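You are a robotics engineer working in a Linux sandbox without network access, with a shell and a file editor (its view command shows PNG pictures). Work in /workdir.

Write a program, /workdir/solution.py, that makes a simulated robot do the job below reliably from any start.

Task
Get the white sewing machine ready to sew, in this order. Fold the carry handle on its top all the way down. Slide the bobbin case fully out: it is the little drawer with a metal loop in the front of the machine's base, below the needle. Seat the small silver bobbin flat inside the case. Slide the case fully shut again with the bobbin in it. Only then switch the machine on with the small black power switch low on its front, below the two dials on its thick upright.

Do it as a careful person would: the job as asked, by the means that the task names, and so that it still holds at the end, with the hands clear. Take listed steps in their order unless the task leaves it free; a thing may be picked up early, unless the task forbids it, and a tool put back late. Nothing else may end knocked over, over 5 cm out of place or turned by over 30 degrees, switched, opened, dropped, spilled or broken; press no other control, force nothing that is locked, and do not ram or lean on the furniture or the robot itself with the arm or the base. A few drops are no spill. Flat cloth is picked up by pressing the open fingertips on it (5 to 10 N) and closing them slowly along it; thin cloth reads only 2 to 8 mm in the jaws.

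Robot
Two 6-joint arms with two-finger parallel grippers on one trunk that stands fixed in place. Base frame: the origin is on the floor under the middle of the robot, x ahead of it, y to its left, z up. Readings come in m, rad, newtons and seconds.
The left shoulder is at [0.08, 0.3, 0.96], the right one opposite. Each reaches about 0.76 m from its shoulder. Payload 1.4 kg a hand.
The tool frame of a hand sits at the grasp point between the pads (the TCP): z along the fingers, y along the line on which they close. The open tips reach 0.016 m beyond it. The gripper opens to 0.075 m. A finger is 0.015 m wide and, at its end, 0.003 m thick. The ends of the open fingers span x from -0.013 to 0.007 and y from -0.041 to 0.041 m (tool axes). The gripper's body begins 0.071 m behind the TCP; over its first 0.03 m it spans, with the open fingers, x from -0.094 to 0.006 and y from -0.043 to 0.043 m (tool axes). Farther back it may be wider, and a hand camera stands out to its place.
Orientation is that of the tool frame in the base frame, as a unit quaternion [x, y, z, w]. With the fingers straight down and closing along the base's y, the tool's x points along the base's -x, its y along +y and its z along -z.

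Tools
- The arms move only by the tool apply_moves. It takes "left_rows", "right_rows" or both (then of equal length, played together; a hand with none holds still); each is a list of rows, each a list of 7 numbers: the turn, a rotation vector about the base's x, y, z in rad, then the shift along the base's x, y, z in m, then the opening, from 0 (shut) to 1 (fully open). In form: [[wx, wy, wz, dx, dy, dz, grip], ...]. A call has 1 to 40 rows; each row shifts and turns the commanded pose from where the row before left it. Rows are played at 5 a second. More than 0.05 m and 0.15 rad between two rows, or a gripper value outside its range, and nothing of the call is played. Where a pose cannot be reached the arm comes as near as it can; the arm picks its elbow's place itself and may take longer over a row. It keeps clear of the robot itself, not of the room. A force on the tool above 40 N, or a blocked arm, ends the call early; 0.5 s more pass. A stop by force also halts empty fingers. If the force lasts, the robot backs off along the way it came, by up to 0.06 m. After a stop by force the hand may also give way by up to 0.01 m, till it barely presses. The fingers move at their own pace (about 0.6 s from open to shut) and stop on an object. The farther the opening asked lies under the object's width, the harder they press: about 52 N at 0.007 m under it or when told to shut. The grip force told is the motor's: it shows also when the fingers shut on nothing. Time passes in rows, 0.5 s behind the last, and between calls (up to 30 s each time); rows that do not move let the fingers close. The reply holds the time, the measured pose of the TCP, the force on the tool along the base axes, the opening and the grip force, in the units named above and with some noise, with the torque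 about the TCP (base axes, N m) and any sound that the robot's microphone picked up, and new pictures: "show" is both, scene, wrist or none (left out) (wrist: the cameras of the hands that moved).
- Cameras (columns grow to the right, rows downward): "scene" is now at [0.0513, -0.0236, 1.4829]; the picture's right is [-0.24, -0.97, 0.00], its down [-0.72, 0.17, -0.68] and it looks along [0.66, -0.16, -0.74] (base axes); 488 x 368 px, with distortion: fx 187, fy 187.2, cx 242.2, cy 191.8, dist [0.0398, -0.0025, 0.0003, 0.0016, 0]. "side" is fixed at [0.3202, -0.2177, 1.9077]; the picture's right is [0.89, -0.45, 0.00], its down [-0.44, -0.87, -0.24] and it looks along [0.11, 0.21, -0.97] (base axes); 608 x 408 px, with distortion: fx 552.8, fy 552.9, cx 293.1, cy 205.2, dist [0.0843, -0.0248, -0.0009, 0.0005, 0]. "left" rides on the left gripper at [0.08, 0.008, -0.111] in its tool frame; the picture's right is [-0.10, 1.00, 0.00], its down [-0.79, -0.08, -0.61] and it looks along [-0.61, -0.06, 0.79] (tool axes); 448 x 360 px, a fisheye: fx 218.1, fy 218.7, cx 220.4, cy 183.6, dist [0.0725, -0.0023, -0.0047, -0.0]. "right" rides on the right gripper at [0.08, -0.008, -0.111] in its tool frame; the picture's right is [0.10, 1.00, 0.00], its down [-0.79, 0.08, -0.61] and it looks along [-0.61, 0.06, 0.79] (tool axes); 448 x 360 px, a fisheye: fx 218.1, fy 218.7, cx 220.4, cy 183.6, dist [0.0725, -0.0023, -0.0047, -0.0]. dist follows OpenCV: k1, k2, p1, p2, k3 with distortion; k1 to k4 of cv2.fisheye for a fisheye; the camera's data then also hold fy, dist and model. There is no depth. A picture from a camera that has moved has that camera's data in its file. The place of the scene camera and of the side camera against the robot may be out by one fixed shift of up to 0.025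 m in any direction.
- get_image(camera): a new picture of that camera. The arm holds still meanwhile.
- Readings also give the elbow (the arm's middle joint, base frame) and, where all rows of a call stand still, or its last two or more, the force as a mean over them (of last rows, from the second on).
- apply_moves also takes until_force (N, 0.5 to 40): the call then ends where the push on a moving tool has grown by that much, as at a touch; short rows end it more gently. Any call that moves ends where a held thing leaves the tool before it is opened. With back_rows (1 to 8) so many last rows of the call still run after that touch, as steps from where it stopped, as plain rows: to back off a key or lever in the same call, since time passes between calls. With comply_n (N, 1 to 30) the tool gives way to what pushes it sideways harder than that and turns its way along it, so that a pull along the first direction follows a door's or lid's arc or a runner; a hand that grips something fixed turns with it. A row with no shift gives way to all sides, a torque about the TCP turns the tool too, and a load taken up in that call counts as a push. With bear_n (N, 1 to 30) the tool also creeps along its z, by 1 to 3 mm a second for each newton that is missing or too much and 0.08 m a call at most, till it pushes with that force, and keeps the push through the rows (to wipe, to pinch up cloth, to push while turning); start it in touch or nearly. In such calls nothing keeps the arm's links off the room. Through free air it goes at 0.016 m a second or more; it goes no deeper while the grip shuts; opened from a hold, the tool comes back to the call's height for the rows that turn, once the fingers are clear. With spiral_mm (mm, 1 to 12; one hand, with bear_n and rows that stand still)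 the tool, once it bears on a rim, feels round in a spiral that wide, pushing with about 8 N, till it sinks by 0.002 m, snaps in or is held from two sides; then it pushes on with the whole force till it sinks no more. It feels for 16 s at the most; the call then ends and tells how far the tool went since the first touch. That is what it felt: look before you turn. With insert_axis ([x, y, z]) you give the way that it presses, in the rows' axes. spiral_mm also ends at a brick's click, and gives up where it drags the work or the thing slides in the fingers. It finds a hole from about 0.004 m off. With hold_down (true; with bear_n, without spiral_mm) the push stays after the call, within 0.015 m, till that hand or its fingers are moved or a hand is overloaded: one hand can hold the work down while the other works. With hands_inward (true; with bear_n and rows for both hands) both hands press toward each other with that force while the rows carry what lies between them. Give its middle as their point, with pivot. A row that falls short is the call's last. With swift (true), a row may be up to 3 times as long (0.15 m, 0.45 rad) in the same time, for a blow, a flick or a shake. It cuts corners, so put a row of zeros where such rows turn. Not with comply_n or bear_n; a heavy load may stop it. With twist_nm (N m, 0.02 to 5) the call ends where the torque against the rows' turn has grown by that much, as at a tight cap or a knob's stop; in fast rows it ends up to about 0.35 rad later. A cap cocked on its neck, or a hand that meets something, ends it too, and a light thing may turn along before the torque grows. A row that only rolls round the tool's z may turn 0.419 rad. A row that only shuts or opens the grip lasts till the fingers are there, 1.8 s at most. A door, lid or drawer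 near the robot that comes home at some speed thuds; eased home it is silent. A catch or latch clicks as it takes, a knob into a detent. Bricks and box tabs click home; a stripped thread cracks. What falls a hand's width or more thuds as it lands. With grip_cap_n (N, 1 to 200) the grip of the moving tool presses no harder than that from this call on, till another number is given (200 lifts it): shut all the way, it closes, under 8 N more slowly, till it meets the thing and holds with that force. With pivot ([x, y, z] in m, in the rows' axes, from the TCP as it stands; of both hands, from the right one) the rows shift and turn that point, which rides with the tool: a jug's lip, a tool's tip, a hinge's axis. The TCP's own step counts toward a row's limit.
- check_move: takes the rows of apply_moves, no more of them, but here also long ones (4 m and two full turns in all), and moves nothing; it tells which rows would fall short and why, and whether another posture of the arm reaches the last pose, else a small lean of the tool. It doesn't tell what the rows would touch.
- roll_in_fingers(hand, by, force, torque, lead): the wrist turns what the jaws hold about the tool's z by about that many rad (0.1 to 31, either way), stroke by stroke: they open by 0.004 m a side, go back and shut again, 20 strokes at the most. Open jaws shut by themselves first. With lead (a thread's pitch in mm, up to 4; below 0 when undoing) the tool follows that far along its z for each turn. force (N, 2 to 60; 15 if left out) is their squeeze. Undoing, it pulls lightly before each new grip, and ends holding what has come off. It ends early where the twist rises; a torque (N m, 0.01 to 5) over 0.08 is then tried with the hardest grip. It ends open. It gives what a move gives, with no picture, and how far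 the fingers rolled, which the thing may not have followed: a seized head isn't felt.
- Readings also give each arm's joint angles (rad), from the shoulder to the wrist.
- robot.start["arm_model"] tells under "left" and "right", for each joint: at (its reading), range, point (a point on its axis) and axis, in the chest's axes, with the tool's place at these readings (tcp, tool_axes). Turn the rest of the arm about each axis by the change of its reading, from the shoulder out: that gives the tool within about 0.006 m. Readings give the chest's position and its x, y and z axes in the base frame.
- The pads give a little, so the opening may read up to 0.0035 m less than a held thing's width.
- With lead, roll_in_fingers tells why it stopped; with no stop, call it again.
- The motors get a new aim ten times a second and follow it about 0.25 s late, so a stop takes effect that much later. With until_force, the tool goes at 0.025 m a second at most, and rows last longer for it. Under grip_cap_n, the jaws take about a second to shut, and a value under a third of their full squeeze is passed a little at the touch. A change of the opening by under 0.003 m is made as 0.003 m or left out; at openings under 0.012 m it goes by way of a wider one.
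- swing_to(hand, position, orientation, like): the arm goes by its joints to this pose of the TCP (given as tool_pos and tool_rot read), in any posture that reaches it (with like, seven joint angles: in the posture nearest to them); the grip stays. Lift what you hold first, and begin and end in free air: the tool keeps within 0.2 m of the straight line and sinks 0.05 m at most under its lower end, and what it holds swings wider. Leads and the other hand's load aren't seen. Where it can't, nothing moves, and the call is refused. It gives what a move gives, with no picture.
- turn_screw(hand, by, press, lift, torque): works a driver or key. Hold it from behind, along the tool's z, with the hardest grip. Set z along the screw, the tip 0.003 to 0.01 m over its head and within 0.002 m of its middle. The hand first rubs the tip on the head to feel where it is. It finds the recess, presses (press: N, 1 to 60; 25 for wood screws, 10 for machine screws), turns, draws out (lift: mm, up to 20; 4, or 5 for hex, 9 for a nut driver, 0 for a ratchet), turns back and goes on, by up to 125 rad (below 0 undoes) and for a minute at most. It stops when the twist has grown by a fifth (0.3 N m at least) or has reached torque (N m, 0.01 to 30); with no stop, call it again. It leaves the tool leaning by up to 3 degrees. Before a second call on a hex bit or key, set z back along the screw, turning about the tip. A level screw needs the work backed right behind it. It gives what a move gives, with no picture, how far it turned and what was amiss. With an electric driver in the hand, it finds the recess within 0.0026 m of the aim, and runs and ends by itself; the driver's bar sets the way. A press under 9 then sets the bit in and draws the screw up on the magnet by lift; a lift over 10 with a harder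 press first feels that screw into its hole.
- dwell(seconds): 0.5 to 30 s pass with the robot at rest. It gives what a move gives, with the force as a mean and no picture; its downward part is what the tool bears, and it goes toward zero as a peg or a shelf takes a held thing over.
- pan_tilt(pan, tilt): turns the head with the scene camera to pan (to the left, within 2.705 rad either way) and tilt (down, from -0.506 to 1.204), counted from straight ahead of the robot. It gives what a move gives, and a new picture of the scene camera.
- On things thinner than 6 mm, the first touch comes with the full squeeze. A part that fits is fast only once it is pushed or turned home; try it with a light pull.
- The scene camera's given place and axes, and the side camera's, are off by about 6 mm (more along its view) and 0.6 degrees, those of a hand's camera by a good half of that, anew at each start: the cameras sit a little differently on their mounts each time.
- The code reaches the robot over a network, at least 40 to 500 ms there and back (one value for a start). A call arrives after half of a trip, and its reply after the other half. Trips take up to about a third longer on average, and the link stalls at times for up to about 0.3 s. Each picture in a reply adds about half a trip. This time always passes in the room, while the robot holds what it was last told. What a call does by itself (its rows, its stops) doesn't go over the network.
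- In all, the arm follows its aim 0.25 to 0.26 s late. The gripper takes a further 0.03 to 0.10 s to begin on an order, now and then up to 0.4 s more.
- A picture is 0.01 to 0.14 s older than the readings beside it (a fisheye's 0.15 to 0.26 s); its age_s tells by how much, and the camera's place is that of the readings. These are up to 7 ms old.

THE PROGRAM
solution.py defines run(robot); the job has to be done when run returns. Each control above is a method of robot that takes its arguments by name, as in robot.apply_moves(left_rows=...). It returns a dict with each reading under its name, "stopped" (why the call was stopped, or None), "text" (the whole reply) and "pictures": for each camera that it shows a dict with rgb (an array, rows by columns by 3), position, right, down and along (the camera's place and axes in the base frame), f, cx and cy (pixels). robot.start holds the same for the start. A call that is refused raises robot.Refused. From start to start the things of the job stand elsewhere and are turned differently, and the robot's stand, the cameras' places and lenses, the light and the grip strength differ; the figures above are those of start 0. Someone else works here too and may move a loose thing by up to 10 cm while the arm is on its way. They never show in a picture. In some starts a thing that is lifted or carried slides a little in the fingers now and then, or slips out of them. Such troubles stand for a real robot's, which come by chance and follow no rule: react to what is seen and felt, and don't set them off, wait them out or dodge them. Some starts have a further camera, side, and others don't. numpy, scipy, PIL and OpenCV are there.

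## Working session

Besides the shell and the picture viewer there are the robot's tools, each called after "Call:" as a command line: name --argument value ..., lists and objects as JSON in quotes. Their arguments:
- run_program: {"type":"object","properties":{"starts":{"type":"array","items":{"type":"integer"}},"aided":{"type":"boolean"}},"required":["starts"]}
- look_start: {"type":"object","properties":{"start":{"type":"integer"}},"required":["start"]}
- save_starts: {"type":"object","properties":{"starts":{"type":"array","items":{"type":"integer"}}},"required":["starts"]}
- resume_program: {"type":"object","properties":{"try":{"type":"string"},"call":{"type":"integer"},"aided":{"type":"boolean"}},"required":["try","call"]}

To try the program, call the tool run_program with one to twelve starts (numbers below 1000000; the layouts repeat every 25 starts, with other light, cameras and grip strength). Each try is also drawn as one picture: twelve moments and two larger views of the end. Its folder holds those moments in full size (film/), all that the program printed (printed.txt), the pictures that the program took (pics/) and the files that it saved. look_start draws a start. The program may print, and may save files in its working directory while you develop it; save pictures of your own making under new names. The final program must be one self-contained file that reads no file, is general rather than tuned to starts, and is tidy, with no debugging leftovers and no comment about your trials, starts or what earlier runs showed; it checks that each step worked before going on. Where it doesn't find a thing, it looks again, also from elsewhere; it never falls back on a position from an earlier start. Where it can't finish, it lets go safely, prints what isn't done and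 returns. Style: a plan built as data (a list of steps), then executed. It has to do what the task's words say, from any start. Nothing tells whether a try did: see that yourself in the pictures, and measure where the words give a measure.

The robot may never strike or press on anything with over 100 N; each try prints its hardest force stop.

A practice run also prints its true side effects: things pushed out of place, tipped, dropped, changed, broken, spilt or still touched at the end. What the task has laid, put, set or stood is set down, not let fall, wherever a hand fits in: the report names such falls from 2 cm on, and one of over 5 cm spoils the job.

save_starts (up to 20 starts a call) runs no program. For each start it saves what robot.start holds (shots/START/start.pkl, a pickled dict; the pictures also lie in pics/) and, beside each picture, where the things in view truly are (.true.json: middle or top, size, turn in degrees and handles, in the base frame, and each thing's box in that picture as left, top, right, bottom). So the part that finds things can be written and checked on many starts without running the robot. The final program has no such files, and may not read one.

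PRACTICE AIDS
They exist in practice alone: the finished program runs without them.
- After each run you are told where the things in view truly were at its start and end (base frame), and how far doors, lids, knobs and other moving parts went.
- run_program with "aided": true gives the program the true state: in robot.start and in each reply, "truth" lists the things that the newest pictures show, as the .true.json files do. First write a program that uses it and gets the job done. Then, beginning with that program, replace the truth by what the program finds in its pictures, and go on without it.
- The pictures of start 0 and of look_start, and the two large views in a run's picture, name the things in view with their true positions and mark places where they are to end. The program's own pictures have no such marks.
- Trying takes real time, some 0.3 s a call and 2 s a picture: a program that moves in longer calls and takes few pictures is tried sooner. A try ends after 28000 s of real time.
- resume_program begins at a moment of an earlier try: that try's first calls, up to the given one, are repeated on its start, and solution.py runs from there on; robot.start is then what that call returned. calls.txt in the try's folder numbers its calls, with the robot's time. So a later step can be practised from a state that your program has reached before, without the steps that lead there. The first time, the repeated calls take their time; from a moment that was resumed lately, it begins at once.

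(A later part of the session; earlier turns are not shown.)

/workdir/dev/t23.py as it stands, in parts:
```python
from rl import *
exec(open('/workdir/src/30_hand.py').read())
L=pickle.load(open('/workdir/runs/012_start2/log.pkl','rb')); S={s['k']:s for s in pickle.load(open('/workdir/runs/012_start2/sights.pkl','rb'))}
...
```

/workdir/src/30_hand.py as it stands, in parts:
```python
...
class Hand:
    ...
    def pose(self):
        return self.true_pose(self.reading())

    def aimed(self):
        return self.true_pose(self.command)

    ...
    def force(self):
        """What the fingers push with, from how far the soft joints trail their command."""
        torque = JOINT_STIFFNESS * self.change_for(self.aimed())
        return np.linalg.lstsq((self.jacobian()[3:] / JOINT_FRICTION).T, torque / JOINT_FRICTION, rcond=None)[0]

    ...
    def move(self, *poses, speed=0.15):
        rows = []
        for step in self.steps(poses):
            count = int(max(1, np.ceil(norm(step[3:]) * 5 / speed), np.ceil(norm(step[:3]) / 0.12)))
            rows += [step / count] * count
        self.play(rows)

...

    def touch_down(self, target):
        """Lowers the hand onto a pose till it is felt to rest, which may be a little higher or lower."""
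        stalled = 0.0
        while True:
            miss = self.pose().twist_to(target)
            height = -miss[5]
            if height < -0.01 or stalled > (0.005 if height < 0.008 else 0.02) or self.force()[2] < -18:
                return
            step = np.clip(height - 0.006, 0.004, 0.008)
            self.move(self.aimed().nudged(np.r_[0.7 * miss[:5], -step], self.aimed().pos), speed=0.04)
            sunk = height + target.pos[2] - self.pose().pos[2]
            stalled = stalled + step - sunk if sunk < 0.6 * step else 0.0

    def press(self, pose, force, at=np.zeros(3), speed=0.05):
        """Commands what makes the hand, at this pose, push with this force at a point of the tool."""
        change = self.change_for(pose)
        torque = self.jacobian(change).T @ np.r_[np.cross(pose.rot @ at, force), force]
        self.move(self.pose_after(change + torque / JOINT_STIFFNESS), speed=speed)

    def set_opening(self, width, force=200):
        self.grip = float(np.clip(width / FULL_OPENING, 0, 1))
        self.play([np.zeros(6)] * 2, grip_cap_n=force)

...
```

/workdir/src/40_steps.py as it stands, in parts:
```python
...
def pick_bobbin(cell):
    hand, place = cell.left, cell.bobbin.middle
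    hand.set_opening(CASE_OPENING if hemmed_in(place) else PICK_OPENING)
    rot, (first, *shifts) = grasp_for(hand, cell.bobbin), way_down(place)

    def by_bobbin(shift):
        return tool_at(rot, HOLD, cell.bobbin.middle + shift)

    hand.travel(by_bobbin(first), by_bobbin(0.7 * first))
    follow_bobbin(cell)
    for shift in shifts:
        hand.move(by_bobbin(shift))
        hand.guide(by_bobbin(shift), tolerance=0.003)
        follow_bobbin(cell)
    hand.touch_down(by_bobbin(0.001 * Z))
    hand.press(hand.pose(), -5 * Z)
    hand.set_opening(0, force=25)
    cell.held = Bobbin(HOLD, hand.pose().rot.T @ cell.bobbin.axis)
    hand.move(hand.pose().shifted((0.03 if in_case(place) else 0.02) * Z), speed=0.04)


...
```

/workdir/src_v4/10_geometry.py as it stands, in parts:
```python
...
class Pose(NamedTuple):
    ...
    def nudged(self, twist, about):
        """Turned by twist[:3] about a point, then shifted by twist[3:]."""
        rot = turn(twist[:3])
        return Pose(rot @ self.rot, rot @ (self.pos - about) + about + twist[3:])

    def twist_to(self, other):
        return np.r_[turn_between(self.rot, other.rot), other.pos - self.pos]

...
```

```bash
cd /workdir; cat src/27_find.py; cat dev/dbg.py dev/mk.sh dev/x8.py dev/e4.py; W=190 dev/pl.sh 025_start205 | sed -n '1,26p;140,185p'
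```

```text
# ---------------------------------------------------------------- finding things

WORKSPACE = np.array(list(itertools.product((0.35, 0.85), (-0.35, 0.35), (0.8, 1.05))))


def machine_guesses(view):
    """Rough upright poses at which the machine's outline fits round something white."""
    warm = cv2.GaussianBlur(view.channels[WARM], (0, 0), 2)
    white = cv2.GaussianBlur(view.rgb.min(2) - 0.5 * view.rgb.max(2), (0, 0), 9)
    outline = Model(BODY_EDGES[BODY_EDGES["channel"] == WARM][::4], BODY_SOLIDS)
    shifts = np.stack(np.meshgrid(*[np.arange(-32, 33, 4)] * 2), -1).reshape(-1, 1, 2)
    middle, guesses = vec(0, 0, 0.15), []
    within_reach = np.zeros(white.shape, np.uint8)
    cv2.fillConvexPoly(within_reach, view.hull(view.pose.inverse().apply(WORKSPACE)), 1)

    def standing(pixel, distance, yaw):
        return Pose(turn(yaw * Z), view.pose.apply(distance * view.rays(pixel)[0]) - middle)

    def warmth(pixels):
        col, row = np.moveaxis(np.rint(pixels).astype(int), -1, 0)
        return warm[np.clip(row, 0, warm.shape[0] - 1), np.clip(col, 0, warm.shape[1] - 1)]

    for (_, *seed), distance, yaw in itertools.product(
            peaks(white * within_reach, 7, 35), (0.62, 0.71, 0.81, 0.93), np.radians(np.arange(-180, 1, 15))):
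        camera = standing(seed, distance, yaw).inverse() @ view.pose
        edges, _, pixels, normal = visible_edges(view, outline, camera)
        if len(edges) > 20:
            rise = warmth(pixels + shifts + 3 * normal) - warmth(pixels + shifts - 3 * normal)
            scores = np.clip(rise, -0.2, 0.2) @ edges["weight"] / np.sqrt(edges["weight"].sum())
            guesses.append((scores.max(), standing(seed + shifts[scores.argmax(), 0], distance, yaw)))
    return [pose for _, pose in sorted(guesses, key=lambda guess: -guess[0])[:14]]


def find_machine(view):
    """The machine's pose in the base frame, or None if the picture doesn't show it."""
    leeway = vec(0.01, 0.01, 0.2, 0.04, 0.04, 0.04)
    fits = [fit_camera(view, machine_model(), guess.inverse() @ view.pose, leeway, vec(0, 0, 0.15),
                       reaches=(8, 8, 6, 6, 4, 4, 3, 3, 2.5)) for guess in machine_guesses(view)]
    fit = max(fits, key=lambda fit: fit.support * fit.share, default=None)
    if fit is None or fit.share < 0.45 or fit.support < 20:
        return None
    rot, pos = view.pose @ fit.camera.inverse()
    return Pose(turn(np.arctan2(rot[1, 0], rot[0, 0]) * Z), pos)


def read_part(sight, edges, positions):
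    """The position of a moving part that the picture bears out best, or None."""
    support = np.array([agreement(sight.view, Model(edges(position), BODY_SOLIDS), sight.camera)[0]
                        for position in positions])
    best = support.argmax()
    rival = support[np.abs(np.arange(len(positions)) - best) > 6].max()
    return positions[best] if support[best] > max(4, 1.3 * rival) else None


def grey_specks(view, camera, cell=0.002):
    """Places on the table with a small grey thing on bare wood, the clearest first."""
    low = vec(-0.7, -0.25, BOBBIN_HEIGHT / 2)
    points = low + cell * np.stack(np.meshgrid(np.arange(400), np.arange(280), 0), -1)[:, :, 0]
    local = camera.inverse().apply(points)
    pixels = view.project(local).astype(np.float32)
    steep = camera.pos[2] > 0.3 * np.linalg.norm(local, axis=2)
    before_robot = view.pose.apply(local)[..., 0] > 0.15
    seen = view.shows(pixels) & steep & before_robot & (local[..., 2] > 0.02)
    seen[seen] = np.isinf(box_span(camera.pos, points[seen] - camera.pos, BODY_SOLIDS).min(1))
    rgb = cv2.remap(view.rgb, pixels[..., 0], pixels[..., 1], cv2.INTER_LINEAR) + 6
    yellow = cv2.GaussianBlur(np.log(rgb[..., 1] / rgb[..., 2]), (0, 0), 0.004 / cell)
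    around = np.where(seen, yellow, np.inf)
    ring = np.sort([np.roll(around, step, (0, 1))
                    for step in np.rint(spokes(Z, 16)[:, :2] * 0.026 / cell).astype(int)], axis=0)
    score = np.where(seen & np.isfinite(ring[11]), ring[1] - yellow, 0)
    return [points[row, col] for clear, col, row in peaks(score, 2, round(0.03 / cell)) if clear > 0.02]


class Bobbin(NamedTuple):
    middle: np.ndarray
    axis: np.ndarray
    likeness: float = 0.0

    def carried(self, pose):
        return Bobbin(pose.apply(self.middle), pose.rot @ self.axis, self.likeness)

    def stature(self):
        """The height of its middle over what it rests on."""
        return BOBBIN_HEIGHT / 2 * abs(self.axis[2]) + BOBBIN_RADIUS * norm(self.axis[:2])


def bobbin_layers(origin, rays, bobbin, softness):
    """How far each ray is covered by the near flange, its hole, the thread and the far flange."""
    start = origin - bobbin.middle
    axis = bobbin.axis * np.copysign(1, start @ bobbin.axis)
    height, climb = start @ axis, rays @ axis + 1e-9
    start, rays = start - height * axis, rays - climb[..., None] * axis
    nearest = -(rays @ start) / (dot(rays, rays) + 1e-12)

    def cover(low, high, radius):
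        distance = np.clip(nearest, *np.sort([(low - height) / climb, (high - height) / climb], axis=0))
        return np.clip((radius - norm(start + distance[..., None] * rays)) / softness + 0.5, 0, 1)

    top, inner = BOBBIN_HEIGHT / 2, BOBBIN_HEIGHT / 2 - BOBBIN_FLANGE
    near, hole = cover(inner, top, BOBBIN_RADIUS), cover(top, top, BOBBIN_HOLE)
    thread = cover(-inner, inner, BOBBIN_THREAD) * (1 - near)
    far = cover(-top, -inner, BOBBIN_RADIUS) * (1 - near - thread)
    return np.stack([near - hole, hole, thread, far], -1)


class Patch:
    """The round piece of a picture about a point."""

    def __init__(self, sight, point, radius):
        view, camera = sight.view, sight.camera
        local = camera.inverse().apply(point)
        self.origin, self.pixel_size = camera.pos, norm(local) / view.focal[0]
        reach = int(min(radius / self.pixel_size, 60))
        self.offsets = np.stack(np.meshgrid(*[np.arange(-reach, reach + 1)] * 2), -1)
        pixels = np.rint(view.project(local)).astype(int) + self.offsets
        self.used = view.shows(pixels) & (norm(self.offsets) <= reach)
        self.rays = (view.rays(pixels) @ camera.rot.T).reshape(*self.used.shape, 3)
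        self.shades = np.zeros(self.rays.shape)
        self.shades[self.used] = view.shades[tuple(pixels[self.used].T[::-1])]

    def layers(self, bobbin):
        return cv2.GaussianBlur(bobbin_layers(self.origin, self.rays, bobbin, self.pixel_size), (0, 0), 1.1)


def centre_on_red(sight, guess, radius):
    """The guess, moved across the line of sight onto the reddest thing of its shape nearby."""
    patch = Patch(sight, guess.middle, radius + BOBBIN_RADIUS)
    if not patch.used.any():
        return guess
    red = np.where(patch.used, patch.shades[..., 0] - np.median(patch.shades[patch.used, 0]), 0)
    drawn = patch.layers(guess) @ (0, 1, 1, 0)
    score = cv2.filter2D(red, -1, drawn - cv2.GaussianBlur(drawn, (0, 0), 0.005 / patch.pixel_size),
                         borderType=cv2.BORDER_CONSTANT)
    _, col, row = peaks(score * (norm(patch.offsets) * patch.pixel_size <= radius), 1, 1)[0]
    return guess._replace(middle=patch.origin + norm(guess.middle - patch.origin) * patch.rays[row, col])


def fit_bobbin(sight, guess, shift_leeway, tilt_leeway):
    """The pose near the guess at which a drawn bobbin explains the picture best.

    Its likeness, from 0 to 1, tells how much of the red there it accounts for."""
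    start = centre_on_red(sight, guess, 2 * shift_leeway.max())
    patch = Patch(sight, start.middle, 0.018)
    if patch.used.mean() < 0.3:
        return guess._replace(likeness=0.0)
    shades = patch.shades[patch.used]
    backdrop = np.c_[np.ones(len(shades)), patch.offsets[patch.used] / patch.offsets.max()]
    tilts = spokes(guess.axis, 4)[:2] * tilt_leeway

    def posed(change):
        return Bobbin(start.middle + change[:3] * shift_leeway, unit(guess.axis + change[3:] @ tilts))

    def explain(change):
        basis = np.c_[patch.layers(posed(change))[patch.used], backdrop]
        colours = np.linalg.solve(basis.T @ basis + 1e-3 * np.eye(7), basis.T @ shades)
        return shades - basis @ colours, colours

    def misfit(change, scale):
        return np.r_[(explain(change)[0] / scale).ravel(), (posed(change).middle - guess.middle) / shift_leeway,
                     change[3:]]

    change = np.zeros(5)
    for _ in range(2):
        scale = 5 * (explain(change)[0].std(0) + 0.01)
        change = least_squares(misfit, change, args=(scale,), max_nfev=12).x
    left, colours = explain(change)
    flange, hole, thread, _, ground = colours[:5, 0]
    red_on_grey = max(hole, thread) - max(flange, 0) > 0.3 and ground < 0.2
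    return posed(change)._replace(likeness=red_on_grey * (1 - left[:, 0].var() / shades[:, 0].var()))


def in_case(point):
    return bool(np.all(np.abs(point - SEAT) < CASE_INSIDE))


def shows_table(sight, point):
    patch = Patch(sight, point, BOBBIN_RADIUS)
    return patch.used.any() and np.median(patch.shades[patch.used, 1]) > 0.25


def spot_bobbin(sight):
    """The bobbin wherever the picture shows it, on the table or in the open case; else None."""
    view, camera = sight.view, sight.camera
    red = cv2.GaussianBlur(view.shades[..., 0], (0, 0), 1.5) - cv2.GaussianBlur(view.shades[..., 0], (0, 0), 8)
    rays = (view.rays(np.moveaxis(np.indices(red.shape)[::-1], 0, -1)) @ camera.rot.T).reshape(*red.shape, 3)
    fits = []
    for clear, col, row in peaks(red * view.free * (rays[..., 2] < -0.25), 4, 15):
        ray = rays[row, col]
        cased, loose = (camera.pos + ray * (floor + BOBBIN_HEIGHT / 2 - camera.pos[2]) / ray[2]
                        for floor in (SEAT[2], 0))
        way, farthest = (cased - camera.pos, 0.27) if in_case(cased) else (loose - camera.pos, 0.4)
        if clear > 0.1 and norm(way) < farthest and box_span(camera.pos, way[None], BODY_SOLIDS).min() > 1:
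            for axis in (Z, *spokes(Z, 8)[:4]):
                fits.append(fit_bobbin(sight, Bobbin(camera.pos + way, axis), vec(0.008, 0.008, 0.004), 0.3))
                if fits[-1].likeness > 0.93:
                    return fits[-1]
    return max((fit for fit in fits if fit.likeness > (0.7 if in_case(fit.middle) else 0.86)),
               key=lambda fit: fit.likeness, default=None)

import pickle, time, traceback
np.set_printoptions(precision=4,suppress=True,linewidth=200)
LOG=[]; SIGHTS=[]; CELL=[]
class Rec:
    def __init__(s,r): s.r=r; s.start=r.start; s.Refused=r.Refused; LOG.append(('start',r.start))
    def __getattr__(s,n):
        f=getattr(s.r,n)
        def g(**k):
            r=f(**k); LOG.append(((n,k),r))
            if r.get('heard'): print('      HEARD',r['heard'])
            if r.get('stopped'): print('      STOPPED',r['stopped'])
            for key in r:
                if 'out of reach' in key: print('      ',n,key,str(r[key])[:130])
                if 'fall short' in key: print('   short',str(r[key]).split(':')[1][:40] if ':' in str(r[key]) else '')
            return r
        return g
def truth(name=None):
    for _,r in LOG[::-1]:
        T={t['name']:t for t in r.get('truth') or []}
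        if name in T: return T[name]
def now(n):
    t=truth(n); return t and t['now']
def true_frame():
    m=truth('sewing machine'); return Pose(turn(np.radians(m['yaw'])*Z),vec(*m['centre'][:2],0.77))
def true_bobbin(): return true_frame().inverse().apply(vec(*truth('bobbin')['centre']))
def facts():
    if not truth('sewing machine'): return ''
    m=truth('sewing machine')
    return f"| H{now('sewing machine carry handle')} C{now('bobbin case')} P{now('sewing machine power')} B{(true_bobbin()*1000).round() if truth('bobbin') else ''}{truth('bobbin')['tilt'] if truth('bobbin') else ''} M{m['centre'][:2]}{m['yaw']}"
def mm(v): return (np.asarray(v)*1000).round(1)
def show(h,tag,target=None):
    p=h.pose(); s=f"{len(LOG):3d} {tag:9s}{h.name[0]} at{mm(p.pos)}"
    if target is not None: s+=f" miss{mm(p.pos-target.pos)}{np.degrees(turn_between(target.rot,p.rot)).round(1)}"
    print(' '.join(f"{s} F{h.force().round(1)} w{h.opening()} {facts()}".split()))
def wrap(name,after):
    f=getattr(Hand,name)
    def g(h,*a,**k):
        r=f(h,*a,**k); after(h,a,k,r); return r
    setattr(Hand,name,g)
wrap('guide',lambda h,a,k,r: show(h,'guide',a[0]))
wrap('try_travel',lambda h,a,k,r: show(h,'travel',r))
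wrap('touch_down',lambda h,a,k,r: show(h,'touch',a[0]))
wrap('press',lambda h,a,k,r: show(h,f'press{norm(a[1]):.1f}',a[0]))
wrap('set_opening',lambda h,a,k,r: show(h,'open'))
_best=best_fit; LAST=[None]
def best_fit(fits):
    LAST[0]=_best(fits); return LAST[0]
wrap('fit_mount',lambda h,a,k,r: print('   mount',h.name,round(LAST[0].share,2)))
_glance=Hand.glance
def glance(h):
    p=h.pose(); s=_glance(h); q=h.pose(); f=LAST[0]
    SIGHTS.append(dict(k=len(LOG),hand=h.name,camera=tuple(s.camera),tool=tuple(q),mount=tuple(h.mount),w=h.opening(),placed=s.placed,share=f.share,support=f.support,case=h.cell.case_out))
    print(' '.join(f"{len(LOG):3d} look {f.share:.2f} {f.support:.0f} d{mm(q.pos-p.pos)}{np.degrees(turn_between(p.rot,q.rot)).round(1)} now{mm(q.pos)} {'' if s.placed else 'UNPLACED'}".split())); return s
Hand.glance=glance
_read=read_part
def read_part(sight,edges,positions):
    r=_read(sight,edges,positions); print('   read',edges.__name__,None if r is None else round(float(np.degrees(r) if 'handle' in edges.__name__ else r*1000),1)); return r
def bob(b): return 'None' if b is None else f"{mm(b.middle)} tilt {tilt(b.axis):.0f} like {b.likeness:.2f}"
_spot=spot_bobbin; _fitb=fit_bobbin; QUIET=[0]
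def spot_bobbin(sight):
    QUIET[0]=1; r=_spot(sight); QUIET[0]=0; print('   spot',bob(r),facts()); return r
def fit_bobbin(*a):
    r=_fitb(*a)
    if not QUIET[0]: print('   fit',bob(r),'from',mm(a[1].middle),facts())
    return r
_carry=carry_out
def carry_out(cell,step):
    print('==',step.goal,cell.state['time_s']); return _carry(cell,step)
_run=run
def run(robot):
    t=time.time()
    try: _run(Rec(robot))
    except Exception: traceback.print_exc(file=__import__('sys').stdout)
    finally:
        pickle.dump(LOG,open('log.pkl','wb')); pickle.dump(SIGHTS,open('sights.pkl','wb')); print('real',round(time.time()-t),'sim',LOG[-1][1].get('time_s'),facts()); print('\n'*3+'.'*2600)
#!/bin/bash
cd /workdir; cat src/[1-8]*.py dev/dbg.py dev/$1.py > solution.py; python3 -m py_compile solution.py

def take(cell,pitch=None):
    global PICK_PITCHES
    h=cell.left; h.set_opening(CASE_OPENING); find_bobbin(cell)
    old=PICK_PITCHES
    if pitch is not None: PICK_PITCHES=(pitch,)
    try: pick_bobbin(cell)
    finally: PICK_PITCHES=old
    check_hold(cell)
def lay(cell,place,rot=None):
    h=cell.left
    if rot is None: rot=handiest_pose(h,place+0.006*Z,lambda rot:2*tilt(rot@cell.held.axis)).rot
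    pose=resting_pose(cell,rot,place)
    h.travel(pose.shifted(way_down(place+0.006*Z)[0]*0.8)); h.glance(); h.guide(pose.shifted(0.022*Z)); release_bobbin(cell,pose,0.027)
def on_edge(cell,place):
    take(cell); lay(cell,vec(-0.42,0.04,0)); take(cell,-25); lay(cell,place,aim(0,35,lean=10 if place[2] else 0))
SCEN={'end':lambda c:(take(c),lay(c,vec(-0.222,-0.03,0))),'corner':lambda c:(take(c),lay(c,vec(-0.185,-0.125,0))),
 'edge':lambda c:on_edge(c,vec(-0.29,-0.08,0)),'caseedge':lambda c:on_edge(c,SEAT-0.005*Y)}
def main(cell):
    cell.case_out=0.052; cell.left.look()
    for name in ORDER:
        print('#####',name)
        try: SCEN[name](cell)
        except Failed as e: print('setup failed',e); recover(cell)
        print('##### set',facts()); ok=carry_out(cell,PLAN[4]); print('##### result',ok,facts())
        if not ok: break
8 look 0.75 244 d[-2.7 -5.3 -0.3][-0.5 -1.8 2.5] now[-170.9 -138 98.5]
##### edge
9 open l at[-170.9 -138 98.5] F[0.2 0 -0.2] w0.027 | H85.0 C0.0518 P0.0 B[-134 -107 39]0 M[0.58, -0.028]-45.0
10 look 0.75 245 d[0 0 0][0 0 0] now[-170.9 -138 98.4]
 spot [-134.5 -106.7 38.3] tilt 0 like 0.96 | H85.0 C0.0518 P0.0 B[-134 -107 39]0 M[0.58, -0.028]-45.0
11 open l at[-170.9 -138.1 98.4] F[0.2 0 -0.3] w0.027 | H85.0 C0.0518 P0.0 B[-134 -107 39]0 M[0.58, -0.028]-45.0
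14 travel l at[-181.2 -119.7 84.4] miss[3.9 -1.3 6.7][0.3 -1.1 0.3] F[0.9 0.6 -3.2] w0.027 | H85.0 C0.0518 P0.0 B[-134 -107 39]0 M[0.58, -0.028]-45.0
15 look 0.76 204 d[0.9 -0.8 0.6][0.5 0.1 0.1] now[-180.3 -120.5 85]
 fit [-134.6 -106.6 37.4] tilt 4 like 0.93 from [-134.5 -106.7 38.3] | H85.0 C0.0518 P0.0 B[-134 -107 39]0 M[0.58, -0.028]-45.0
17 guide l at[-139.6 -107.9 70.8] miss[0.6 0.3 0][0 0.1 -0.1] F[0.1 -0.2 -0.7] w0.027 | H85.0 C0.0518 P0.0 B[-134 -107 39]0 M[0.58, -0.028]-45.0
18 look 0.69 221 d[-0.9 0.3 -0.5][-0.1 0 -0.1] now[-140.4 -107.6 70.3]
 fit [-134.2 -106.9 37.5] tilt 2 like 0.94 from [-134.6 -106.6 37.4] | H85.0 C0.0518 P0.0 B[-134 -107 39]0 M[0.58, -0.028]-45.0
23 touch l at[-139.6 -108.8 52.4] miss[0.2 -0.3 4.5][0 0 0] F[3.1 0.8 -7] w0.0268 | H85.0 C0.0518 P0.0 B[-135 -107 39]0 M[0.58, -0.028]-45.0
24 press5.0 l at[-140.1 -108.1 52.2] miss[-0.5 0.8 -0.2][-0.1 0.1 0.1] F[0 -0.1 -4.7] w0.0268 | H85.0 C0.0518 P0.0 B[-134 -107 39]0 M[0.58, -0.028]-45.0
25 open l at[-140.1 -109.6 52] F[0 0.1 -4.8] w0.0208 | H85.0 C0.0514 P0.0 B[-135 -107 39]0 M[0.58, -0.028]-45.0
27 look 0.68 223 d[-0.1 0.7 -0.2][-0.1 0 0] now[-142.9 -109 73.2]
 fit [-139.5 -106.6 59.1] tilt 4 like 0.96 from [-137.5 -107.4 63.7] | H85.0 C0.0513 P0.0 B[-139 -106 59]4 M[0.58, -0.028]-45.0
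 short the arm would meet the robot's body; sh
31 travel l at[-424 38.7 91.7] miss[-1.5 0.1 -1.1][0 0.1 0.4] F[-0.3 -0.4 1.5] w0.0202 | H85.0 C0.0513 P0.0 B[-419 45 81]3 M[0.58, -0.028]-45.0
32 look 0.88 101 d[-1.7 5.4 5.1][0.6 0.1 0] now[-425.7 44 96.8]
38 guide l at[-422.1 39.2 43.6] miss[0.4 0.7 0.7][0 -0.3 -0.1] F[1.9 0.8 -6.1] w0.0202 | H85.0 C0.0513 P0.0 B[-415 42 27]4 M[0.58, -0.028]-45.0
43 touch l at[-421.3 38.9 21.1] miss[1.2 0.3 0.2][-0.2 -0.6 0.2] F[3.8 3.7 -16.2] w0.0198 | H85.0 C0.0513 P0.0 B[-413 40 6]0 M[0.58, -0.028]-45.0
 STOPPED stopped in row 1 (left hand): the force on the tool passed its limit at 40 N (the readings are from after the stop); the commanded pose is now the measured one
setup failed the left hand was stopped: stopped in row 1 (left hand): the force on the tool passed its limit at 40 N (the readings are from after the stop); the commanded pose is now the mea
##### set | H85.0 C0.0513 P0.0 B[-413 40 6]0 M[0.58, -0.028]-45.0
== seat the bobbin in the case 158.4
##### set | H85.0 C0.0515 P0.0 B[-211 -28 6]0 M[0.58, -0.028]-45.0
== seat the bobbin in the case 310.1
234 open l at[-230.4 -34 48.6] F[-1 -0.7 2.5] w0.0268 | H85.0 C0.0515 P0.0 B[-211 -28 6]0 M[0.58, -0.028]-45.0
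235 look 0.75 104 d[-0.6 1.4 -0.8][-0.1 0.3 0.1] now[-231.1 -32.5 47.7]
 spot [-206.1 -27.5 3.3] tilt 7 like 0.97 | H85.0 C0.0515 P0.0 B[-211 -28 6]0 M[0.58, -0.028]-45.0
236 open l at[-231.1 -32.5 47.7] F[-1 -0.7 2.5] w0.0268 | H85.0 C0.0515 P0.0 B[-211 -28 6]0 M[0.58, -0.028]-45.0
Trouble with 'seat the bobbin in the case': the hand cannot get at that place on the table.
241 open l at[-244 -32.3 81.6] F[-1.7 -0.2 3.6] w0.0268 | H85.0 C0.0515 P0.0 B[-211 -28 6]0 M[0.58, -0.028]-45.0
242 look 0.86 139 d[0.7 -2.1 0.7][0.1 0 -0.1] now[-243.2 -34.4 82.4]
 spot [-208.2 -27.6 3.5] tilt 3 like 0.96 | H85.0 C0.0515 P0.0 B[-211 -28 6]0 M[0.58, -0.028]-45.0
243 open l at[-243.2 -34.3 82.5] F[-1.6 -0.2 3.5] w0.0268 | H85.0 C0.0515 P0.0 B[-211 -28 6]0 M[0.58, -0.028]-45.0
Trouble with 'seat the bobbin in the case': the hand cannot get at that place on the table.
248 open l at[-255.9 -37.1 117.1] F[-1.8 0.1 3.9] w0.0268 | H85.0 C0.0515 P0.0 B[-211 -28 6]0 M[0.58, -0.028]-45.0
249 look 0.89 150 d[-0.1 -0.6 0.5][0.2 0 0] now[-256 -37.7 117.5]
 spot [-211.8 -27.4 6.1] tilt 2 like 0.96 | H85.0 C0.0515 P0.0 B[-211 -28 6]0 M[0.58, -0.028]-45.0
250 open l at[-255.9 -37.7 117.6] F[-1.7 0.1 3.8] w0.0268 | H85.0 C0.0515 P0.0 B[-211 -28 6]0 M[0.58, -0.028]-45.0
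253 travel l at[-262.5 -39.6 46.6] miss[2.5 -2.1 3][0.1 -0.1 0.2] F[-0.2 0.5 0.4] w0.0268 | H85.0 C0.0515 P0.0 B[-211 -28 6]0 M[0.58, -0.028]-45.0
254 look 0.75 92 d[-0.5 1.7 -0.1][-0.6 0.1 -0.3] now[-263 -37.8 46.5]
 fit [-205.7 -27.5 4.1] tilt 8 like 0.98 from [-211.8 -27.4 6.1] | H85.0 C0.0515 P0.0 B[-211 -28 6]0 M[0.58, -0.028]-45.0
259 guide l at[-216.7 -28.7 30.9] miss[-2.9 -1.1 -4.7][-0.3 0.7 0] F[1.9 -0.1 1.6] w0.0268 | H85.0 C0.0515 P0.0 B[-211 -28 6]0 M[0.58, -0.028]-45.0
260 look 0.71 86 d[-1.5 1.4 -0.6][0 0.7 0.1] now[-218.2 -27.3 30.4]
 fit [-204.1 -27.8 3] tilt 5 like 0.96 from [-205.7 -27.5 4.1] | H85.0 C0.0515 P0.0 B[-211 -28 6]0 M[0.58, -0.028]-45.0
264 touch l at[-217.7 -27.9 15.8] miss[-5.5 0 4.2][0 0.8 0.3] F[16.3 0.8 -15.8] w0.0268 | H85.0 C0.0515 P0.0 B[-211 -28 6]0 M[0.58, -0.028]-45.0
265 press5.0 l at[-220.5 -26.8 15.2] miss[-2.8 1.1 -0.6][0 0.5 0.1] F[1.4 -0.2 -6.6] w0.0268 | H85.0 C0.0515 P0.0 B[-211 -28 6]0 M[0.58, -0.028]-45.0
266 open l at[-220.5 -26.8 15.2] F[1.2 -0.2 -5.9] w0.0198 | H85.0 C0.0515 P0.0 B[-211 -27 6]0 M[0.58, -0.028]-45.0
268 look 0.62 74 d[0.9 -1 0.5][-0.1 -0.1 -0.1] now[-224.6 -28.3 28.5]
 fit [-214.2 -28.4 16.3] tilt 0 like 0.98 from [-216.8 -28.2 20.7] | H85.0 C0.0515 P0.0 B[-217 -29 18]1 M[0.58, -0.028]-45.0
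271 travel l at[-206 -133.3 43.9] miss[-1.2 -0.2 2.7][-0.5 -0.3 -0.2] F[-0.1 0.1 0.3] w0.0198 | H85.0 C0.0515 P0.0 B[-199 -133 30]14 M[0.58, -0.028]-45.0
273 travel l at[-192.9 -121.6 66.9] miss[-3 -0.4 -8.3][-0.1 0.9 0.3] F[-1.5 -0.3 3.6] w0.0198 | H85.0 C0.0515 P0.0 B[-187 -123 53]15 M[0.58, -0.028]-45.0
274 look 0.71 181 d[2.1 -3.8 -2.8][0.4 -0.8 0.2] now[-190.8 -125.3 64.1]
276 guide l at[-180.5 -113.2 77.3] miss[-0.6 2 2.1][0.1 -0.2 -0.1] F[-0.8 -0.5 2] w0.0198 | H85.0 C0.0515 P0.0 B[-176 -111 66]15 M[0.58, -0.028]-45.0
277 look 0.75 196 d[-0.1 -0.1 0.4][-0.1 -0.2 -0.1] now[-180.5 -113.3 77.7]
282 guide l at[-140 -113.9 72.8] miss[-0.2 0.2 -0.4][0 0 -0.1] F[-0.3 -0.2 0.3] w0.0198 | H85.0 C0.0515 P0.0 B[-136 -112 61]15 M[0.58, -0.028]-45.0
283 look 0.69 230 d[0.2 0 -0.4][0 0 0] now[-139.8 -114 72.4]
 fit [-130.4 -111.7 57.8] tilt 16 like 0.98 from [-134.9 -111.8 60.5] | H85.0 C0.0515 P0.0 B[-136 -112 61]15 M[0.58, -0.028]-45.0
289 touch l at[-138.4 -110.6 52.1] miss[1.3 0.7 -1.5][0.1 -0.5 -0.1] F[1.7 0.6 -3.8] w0.0196 | H85.0 C0.0515 P0.0 B[-134 -108 42]15 M[0.58, -0.028]-45.0
290 open l at[-138 -109.2 52.3] F[1.8 0.4 -3.9] w0.0268 | H85.0 C0.0518 P0.0 B[-135 -108 39]0 M[0.58, -0.028]-45.0
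294 guide l at[-139.8 -116.1 84.8] miss[-0.1 -0.8 -0.8][-0.3 -0.1 0.1] F[-2.3 -0.7 5] w0.0268 | H85.0 C0.0518 P0.0 B[-135 -108 39]0 M[0.58, -0.028]-45.0
296 travel l at[-169.2 -139.1 101.2] miss[1.9 1.6 -1.2][-0.2 0.2 -0.6] F[-0.7 -0.6 1.2] w0.0268 | H85.0 C0.0518 P0.0 B[-135 -108 39]0 M[0.58, -0.028]-45.0
297 look 0.75 255 d[0.3 0.9 -1.2][0 -0.2 0.2] now[-168.9 -138.3 99.9]
 spot [-135.9 -107.6 38.5] tilt 5 like 0.95 | H85.0 C0.0518 P0.0 B[-135 -108 39]0 M[0.58, -0.028]-45.0
##### result True | H85.0 C0.0518 P0.0 B[-135 -108 39]0 M[0.58, -0.028]-45.0
real 458 sim None | H85.0 C0.0518 P0.0 B[-135 -108 39]0 M[0.58, -0.028]-45.0
```

```bash
cd /workdir; python3 - <<'E'
import re
p='src/30_hand.py'; s=open(p).read()
old=s[s.index('    def touch_down(self, target):'):s.index('    def press(self, pose, force')]
new='''    def touch_down(self, target):
        """Lowers the hand onto a pose till it is felt to rest, a little higher or lower, and lets it rest lightly."""
        stalled = 0.0
        while True:
            miss = self.pose().twist_to(target)
            height = -miss[5]
            if height < -0.01 or stalled > (0.005 if height < 0.008 else 0.02) or self.force()[2] < -18:
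                break
            step = np.clip(height - 0.006, 0.004, 0.008)
            self.move(self.aimed().nudged(np.r_[0.7 * miss[:5], -step], self.aimed().pos), speed=0.04)
            sunk = height + target.pos[2] - self.pose().pos[2]
            stalled = stalled + step - sunk if sunk < 0.6 * step else 0.0
        if self.force()[2] < -6:
            self.press(self.pose(), -5 * Z)

'''
s=s.replace(old,new); open(p,'w').write(s)
p='src/40_steps.py'; s=open(p).read()
s=s.replace('''    hand.press(hand.pose(), -5 * Z)
    hand.set_opening(0, force=25)''','''    hand.set_opening(0, force=25)''')
open(p,'w').write(s)
E
diff -r src_v4 src | head -220; cat dev/x8.py; dev/mk.sh x8; cat dev/sm.py
```

```text
diff -r src_v4/25_things.py src/25_things.py
43a44,45
> WRIST = vec(-0.044, 0, -0.185)   # in the tool frame
> WRIST_MOTOR_REACH, WRIST_MOTOR_RADIUS = 0.07, 0.045
138,142c140,143
< def clearance(pose, opening):
<     """How far the gripper stays from the machine."""
<     points = pose.apply(hand_points(opening))[:, None]
<     gaps = np.maximum(np.maximum(KEEP_OUT[:, 0] - points, points - KEEP_OUT[:, 1]), 0)
<     return np.sqrt(dot(gaps, gaps).min())
---
> def gap(points):
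>     """How far the nearest of these points is from the machine; below zero inside it."""
>     gaps = np.maximum(KEEP_OUT[:, 0] - points[..., None, :], points[..., None, :] - KEEP_OUT[:, 1])
>     return np.min(norm(np.maximum(gaps, 0)) + np.minimum(gaps.max(-1), 0))
diff -r src_v4/30_hand.py src/30_hand.py
74a75,77
>     def shoulder(self):
>         return self.chest().apply(vec(*self.robot.start["arm_model"][self.name]["point"][0]))
> 
77c80
<         x, y, _ = point - self.joints(0)[1][0]
---
>         x, y, _ = point - self.shoulder()
79a83,89
>     def clearance(self, pose):
>         """How far the gripper and the motor that stands out from the wrist stay from the machine at a pose."""
>         wrist = pose.apply(WRIST)
>         outward = unit(np.cross(pose.rot[:, 2], np.cross(Z, wrist - self.shoulder())))
>         return min(gap(pose.apply(hand_points(self.opening()))),
>                    gap(wrist + WRIST_MOTOR_REACH * outward) - WRIST_MOTOR_RADIUS)
> 
138,140c148,151
<         """Poses that lead to the target clear of the machine and the robot, or None."""
<         start, opening = self.pose(), self.opening()
<         if clearance(target, opening) < 0.006:
---
>         """Poses that lead to the target clear of the machine and the robot, or None.
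> 
>         Where it can, the way leaves more room than its ends have."""
>         if self.clearance(target) < 0.006:
142,143c153,160
<         margin = min(0.025, clearance(start, opening), clearance(target, opening)) - 0.002
<         for detour in DETOURS:
---
>         start = self.pose()
>         ends = [(pose.pos, self.clearance(pose)) for pose in (start, target)]
> 
>         def is_clear(pose, widening):
>             rooms = [room + widening * max(norm(pose.pos - end) - 0.025, 0) for end, room in ends]
>             return self.clearance(pose) > min(0.025, *rooms) - 0.002
> 
>         for widening, detour in itertools.product((0.3, 0.0), DETOURS):
145c162
<             if all(clearance(a.toward(b, share), opening) > margin
---
>             if all(is_clear(a.toward(b, share), widening)
181c198
<         """Lowers the hand onto a pose till it is felt to rest, which may be a little higher or lower."""
---
>         """Lowers the hand onto a pose till it is felt to rest, a little higher or lower, and lets it rest lightly."""
186,187c203,204
<             if height < -0.01 or stalled > (0.005 if height < 0.008 else 0.02):
<                 return
---
>             if height < -0.01 or stalled > (0.005 if height < 0.008 else 0.02) or self.force()[2] < -18:
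>                 break
191a209,210
>         if self.force()[2] < -6:
>             self.press(self.pose(), -5 * Z)
diff -r src_v4/40_steps.py src/40_steps.py
9a10
> PICK_PITCHES = (-25, -15, -5, 5, 15, 25, 35, 42)
204,205c205,206
<              for heading, pitch in ((0, 20), (0, 5), (45, 10), (-45, 10), (0, -15))]
<     return [pose for pose in poses if clearance(pose, hand.opening()) > 0.02]
---
>              for heading, pitch in ((0, 20), (0, 5), (45, 10), (-45, 10), (0, -15), (0, 35))]
>     return [pose for pose in poses if hand.clearance(pose) > 0.02]
237a239,247
> def hemmed_in(place):
>     return gap(place + 0.025 * Z) < 0.045
> 
> 
> def way_down(place):
>     """Shifts through which the hand comes down on a place: from above, or near the machine from the side."""
>     return [vec(-0.045, -0.01, 0.03), 0.024 * Z] if hemmed_in(place) else [0.09 * Z, 0.05 * Z, 0.024 * Z]
> 
> 
240c250
<     radial = hand.heading_to(place)
---
>     radial, shifts, margin = hand.heading_to(place), way_down(place), 0.004 if hemmed_in(place) else 0.01
243c253
<                for heading, pitch, lean in itertools.product(range(-90, 91, 15), range(-25, 36, 10), (0, 12, -12))]
---
>                for heading, pitch, lean in itertools.product(range(-90, 91, 15), PICK_PITCHES, (0, 12, -12))]
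246,247c256,257
<         if (all(clearance(pose.shifted(height * Z), PICK_OPENING) > 0.01 for height in (0, 0.03, 0.06, 0.1))
<                 and hand.can_reach(pose.shifted(0.1 * Z), pose, pose.shifted(toward_robot - 0.012 * Z))):
---
>         if (all(hand.clearance(pose.shifted(shift)) > margin for shift in (*shifts, 0))
>                 and hand.can_reach(pose.shifted(shifts[0]), pose, pose.shifted(toward_robot - 0.012 * Z))):
277,287c287,294
<     hand, cased = cell.left, in_case(cell.bobbin.middle)
<     hand.set_opening(CASE_OPENING if cased else PICK_OPENING)
<     rot = grasp_for(hand, cell.bobbin)
< 
<     def over_bobbin(height):
<         return tool_at(rot, HOLD, cell.bobbin.middle + height * Z)
< 
<     if cased:
<         hand.travel(over_bobbin(0.03).shifted(-0.045 * X - 0.01 * Y))
<     else:
<         hand.travel(over_bobbin(0.09), over_bobbin(0.06))
---
>     hand, place = cell.left, cell.bobbin.middle
>     hand.set_opening(CASE_OPENING if hemmed_in(place) else PICK_OPENING)
>     rot, (first, *shifts) = grasp_for(hand, cell.bobbin), way_down(place)
> 
>     def by_bobbin(shift):
>         return tool_at(rot, HOLD, cell.bobbin.middle + shift)
> 
>     hand.travel(by_bobbin(first), by_bobbin(0.7 * first))
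289,291c296,298
<     for height in (0.024,) if cased else (0.05, 0.024):
<         hand.move(over_bobbin(height))
<         hand.guide(over_bobbin(height), tolerance=0.003)
---
>     for shift in shifts:
>         hand.move(by_bobbin(shift))
>         hand.guide(by_bobbin(shift), tolerance=0.003)
293c300
<     hand.touch_down(over_bobbin(0.001))
---
>     hand.touch_down(by_bobbin(0.001 * Z))
296c303
<     hand.move(hand.pose().shifted((0.03 if cased else 0.02) * Z), speed=0.04)
---
>     hand.move(hand.pose().shifted((0.03 if in_case(place) else 0.02) * Z), speed=0.04)
328c335
<     hand, place, axis = cell.left, vec(-0.36, -0.02, 0), cell.held.axis
---
>     hand, place, axis = cell.left, vec(-0.42, 0.06, 0), cell.held.axis
435c442
<         if clearance(hand.pose(), hand.opening()) < 0.012 or hand.pose().pos[2] < 0.05:
---
>         if hand.clearance(hand.pose()) < 0.012 or hand.pose().pos[2] < 0.05:

import sys,glob,re
for run in sys.argv[1:]:
  for d in sorted(glob.glob(f'/workdir/runs/{run}*')):
    L=open(d+'/printed.txt').read().split('\n'); step=''; F={}; ev=[]; T={}
    for l in L:
        if l.startswith('=='):
            step=l.split()[1]+(' '+l.split()[-2] if 'slide' in l else ''); T[step]=T.get(step) or l.split()[-1]
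        m=re.search(r'press([\d.]+)',l)
        if m: F[step]=max(F.get(step,0),float(m.group(1)))
        if re.search('HEARD|STOPPED|Trouble|The check|Not done|Traceback|Error|out of reach',l): ev.append(step+': '+l.strip()[:110])
    un=sum('UNPLACED' in l for l in L); last=[l for l in L if l.startswith('real')]
    print(d.split('/')[-1],{k:v for k,v in F.items()},'unpl',un,re.sub(r'\s+',' ',last[0]) if last else '')
    for e in ev[:14]: print('     ',e)
```

Call:
run_program --starts '[1016,1114,1221,1323,1424,1517,1619,1702]'

```text
start 1016: the program ran to its end; ended at 200 s after 242 calls; force stops 0; side effects: none; picture: runs/026_start1016/film.png
truly, at the start (base frame, m): sewing machine carry handle middle [0.513, 0.053, 1.095], turned to 0.0 degrees (shut 0.0, open 85.0); bobbin case middle [0.366, 0.09, 0.806], slid to 0.0 (shut 0.0, open 0.052); bobbin middle [0.275, 0.22, 0.776], turned -75.0 degrees; sewing machine bobbin case top [0.375, 0.099, 0.803], turned -45.0 degrees; presser foot lever middle [0.434, 0.124, 0.898], slid to 0.0 (shut 0.0, open 0.012); sewing machine start key middle [0.366, 0.112, 0.955], slid to -0.0 (shut 0.0, open 0.003); sewing machine reverse key middle [0.391, 0.087, 0.955], slid to -0.0 (shut 0.0, open 0.003); sewing machine length dial middle [0.55, -0.108, 0.92], turned to 100.0 degrees (shut 0.0, open 150.0); sewing machine tension dial middle [0.423, 0.041, 1.02], turned to 50.0 degrees (shut 0.0, open 100.0); sewing machine middle [0.509, 0.042, 0.916], turned -45.0 degrees; sewing machine stitch dial middle [0.55, -0.108, 0.995], turned to 0.0 degrees (shut 0.0, open 110.0); sewing machine plug middle [0.678, -0.226, 0.88], turned -135.0 degrees; sewing machine handwheel middle [0.662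, -0.111, 0.995], turned to 0.0 degrees (shut 0.0, open 360.0); sewing machine cord middle [0.689, -0.162, 0.789]; thread spool middle [0.612, -0.011, 1.09], turned 135.0 degrees
truly, at the end (base frame, m): sewing machine carry handle middle [0.491, 0.031, 1.067], turned to 85.0 degrees (shut 0.0, open 85.0); bobbin case middle [0.366, 0.09, 0.806], slid to 0.0 (shut 0.0, open 0.052); bobbin middle [0.374, 0.099, 0.809], turned -72.0 degrees; sewing machine bobbin case top [0.375, 0.099, 0.803], turned -45.0 degrees; sewing machine power middle [0.575, -0.125, 0.865], slid to 0.01 (shut 0.0, open 0.01); sewing machine start key middle [0.366, 0.112, 0.955], slid to -0.0 (shut 0.0, open 0.003); sewing machine reverse key middle [0.391, 0.087, 0.955], slid to -0.0 (shut 0.0, open 0.003); presser foot lever middle [0.434, 0.124, 0.897], slid to 0.0006 (shut 0.0, open 0.012); sewing machine length dial middle [0.55, -0.108, 0.92], turned to 100.0 degrees (shut 0.0, open 150.0); sewing machine stitch dial middle [0.55, -0.108, 0.995], turned to 0.0 degrees (shut 0.0, open 110.0); sewing machine tension dial middle [0.423, 0.041, 1.02], turned to 50.0 degrees (shut 0.0, open 100.0); sewing machine middle [0.509, 0.042, 0.916], turned -45.0 degrees; sewing machine plug middle [0.678, -0.226, 0.88], turned -135.0 degrees; sewing machine handwheel middle [0.662, -0.111, 0.995], turned to -0.0 degrees (shut 0.0, open 360.0); sewing machine cord middle [0.689, -0.162, 0.789]; thread spool middle [0.612, -0.011, 1.09], turned 135.0 degrees
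truly, parts that move: sewing machine carry handle turns from 0 (shut) to 85 (open) degrees: 0 at the start, 0 to 85 on the way, 85 at the end; bobbin case slides from 0 (shut) to 52 (open) mm: 0 at the start, 0 to 52 on the way, 0 at the end; presser foot lever slides from 0 (shut) to 12 (open) mm: 0 at the start, 0 to 0.6 on the way, 0.6 at the end; sewing machine start key slides from 0 (shut) to 3 (open) mm: -0 at the start, -0 to -0 on the way, -0 at the end; sewing machine reverse key slides from 0 (shut) to 3 (open) mm: -0 at the start, -0 to -0 on the way, -0 at the end; sewing machine length dial turns from 0 (shut) to 150 (open) degrees: 100 at the start, 100 to 100 on the way, 100 at the end; sewing machine tension dial turns from 0 (shut) to 100 (open) degrees: 50 at the start, 50 to 50 on the way, 50 at the end; sewing machine stitch dial turns from 0 (shut) to 110 (open) degrees: 0 at the start, 0 to 0 on the way, 0 at the end
....................................................................................................................................................................................................................................................................................................................................................................................................................................................................................................................................................................................................................................................................................................................................................................................................................................................................................................................................................................................................................................................................................................................................................................................................................................................................................................................................................................................................................................................................................................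...............................................................................................................................................................................................................................................................................................................................................................................................................................................................................................................................................................................................................................................................................................................................................................................................................................................................................................................................................................................................................................................................................................

start 1114: the program ran to its end; ended at 211 s after 242 calls; force stops 0; side effects: none; picture: runs/026_start1114/film.png
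truly, at the start (base frame, m): sewing machine carry handle middle [0.654, -0.089, 1.095], turned to 0.0 degrees (shut 0.0, open 85.0); bobbin case middle [0.507, -0.052, 0.806], slid to 0.0 (shut 0.0, open 0.052); bobbin middle [0.33, 0.107, 0.776], turned 170.0 degrees; sewing machine bobbin case top [0.516, -0.042, 0.803], turned -45.0 degrees; sewing machine power middle [0.71, -0.259, 0.865], slid to 0.0 (shut 0.0, open 0.01); sewing machine reverse key middle [0.532, -0.054, 0.955], slid to -0.0 (shut 0.0, open 0.003); sewing machine tension dial middle [0.564, -0.101, 1.02], turned to 50.0 degrees (shut 0.0, open 100.0); sewing machine length dial middle [0.691, -0.249, 0.92], turned to 100.0 degrees (shut 0.0, open 150.0); sewing machine start key middle [0.508, -0.03, 0.955], slid to -0.0 (shut 0.0, open 0.003); sewing machine stitch dial middle [0.691, -0.249, 0.995], turned to 0.0 degrees (shut 0.0, open 110.0); sewing machine middle [0.651, -0.099, 0.916], turned -45.0 degrees; presser foot lever middle [0.575, -0.017, 0.898], slid to 0.0 (shut 0.0, open 0.012); sewing machine plug middle [0.82, -0.367, 0.88], turned -135.0 degrees; sewing machine handwheel middle [0.804, -0.252, 0.995], turned to 0.0 degrees (shut 0.0, open 360.0); thread spool middle [0.753, -0.152, 1.09], turned 135.0 degrees; sewing machine cord middle [0.831, -0.303, 0.789]
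truly, at the end (base frame, m): sewing machine carry handle middle [0.632, -0.11, 1.067], turned to 85.0 degrees (shut 0.0, open 85.0); bobbin case middle [0.507, -0.052, 0.806], slid to 0.0 (shut 0.0, open 0.052); bobbin middle [0.514, -0.043, 0.809], turned 162.0 degrees; sewing machine bobbin case top [0.516, -0.042, 0.803], turned -45.0 degrees; sewing machine power middle [0.717, -0.266, 0.865], slid to 0.01 (shut 0.0, open 0.01); sewing machine start key middle [0.508, -0.03, 0.955], slid to -0.0 (shut 0.0, open 0.003); sewing machine reverse key middle [0.533, -0.054, 0.955], slid to -0.0 (shut 0.0, open 0.003); presser foot lever middle [0.575, -0.017, 0.897], slid to 0.0007 (shut 0.0, open 0.012); sewing machine length dial middle [0.691, -0.249, 0.92], turned to 100.0 degrees (shut 0.0, open 150.0); sewing machine tension dial middle [0.564, -0.101, 1.02], turned to 50.0 degrees (shut 0.0, open 100.0); sewing machine stitch dial middle [0.691, -0.249, 0.995], turned to 0.0 degrees (shut 0.0, open 110.0); sewing machine middle [0.651, -0.099, 0.916], turned -45.0 degrees; sewing machine plug middle [0.82, -0.367, 0.88], turned -135.0 degrees; sewing machine handwheel middle [0.804, -0.252, 0.995], turned to -0.0 degrees (shut 0.0, open 360.0); thread spool middle [0.753, -0.152, 1.09], turned 135.0 degrees; sewing machine cord middle [0.831, -0.303, 0.789]
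truly, parts that move: sewing machine carry handle turns from 0 (shut) to 85 (open) degrees: 0 at the start, 0 to 85 on the way, 85 at the end; bobbin case slides from 0 (shut) to 52 (open) mm: 0 at the start, 0 to 52 on the way, 0 at the end; sewing machine power slides from 0 (shut) to 10 (open) mm: 0 at the start, 0 to 10 on the way, 10 at the end; sewing machine reverse key slides from 0 (shut) to 3 (open) mm: -0 at the start, -0 to -0 on the way, -0 at the end; sewing machine tension dial turns from 0 (shut) to 100 (open) degrees: 50 at the start, 50 to 50 on the way, 50 at the end; sewing machine length dial turns from 0 (shut) to 150 (open) degrees: 100 at the start, 100 to 100 on the way, 100 at the end; sewing machine start key slides from 0 (shut) to 3 (open) mm: -0 at the start, -0 to -0 on the way, -0 at the end; sewing machine stitch dial turns from 0 (shut) to 110 (open) degrees: 0 at the start, 0 to 0 on the way, 0 at the end
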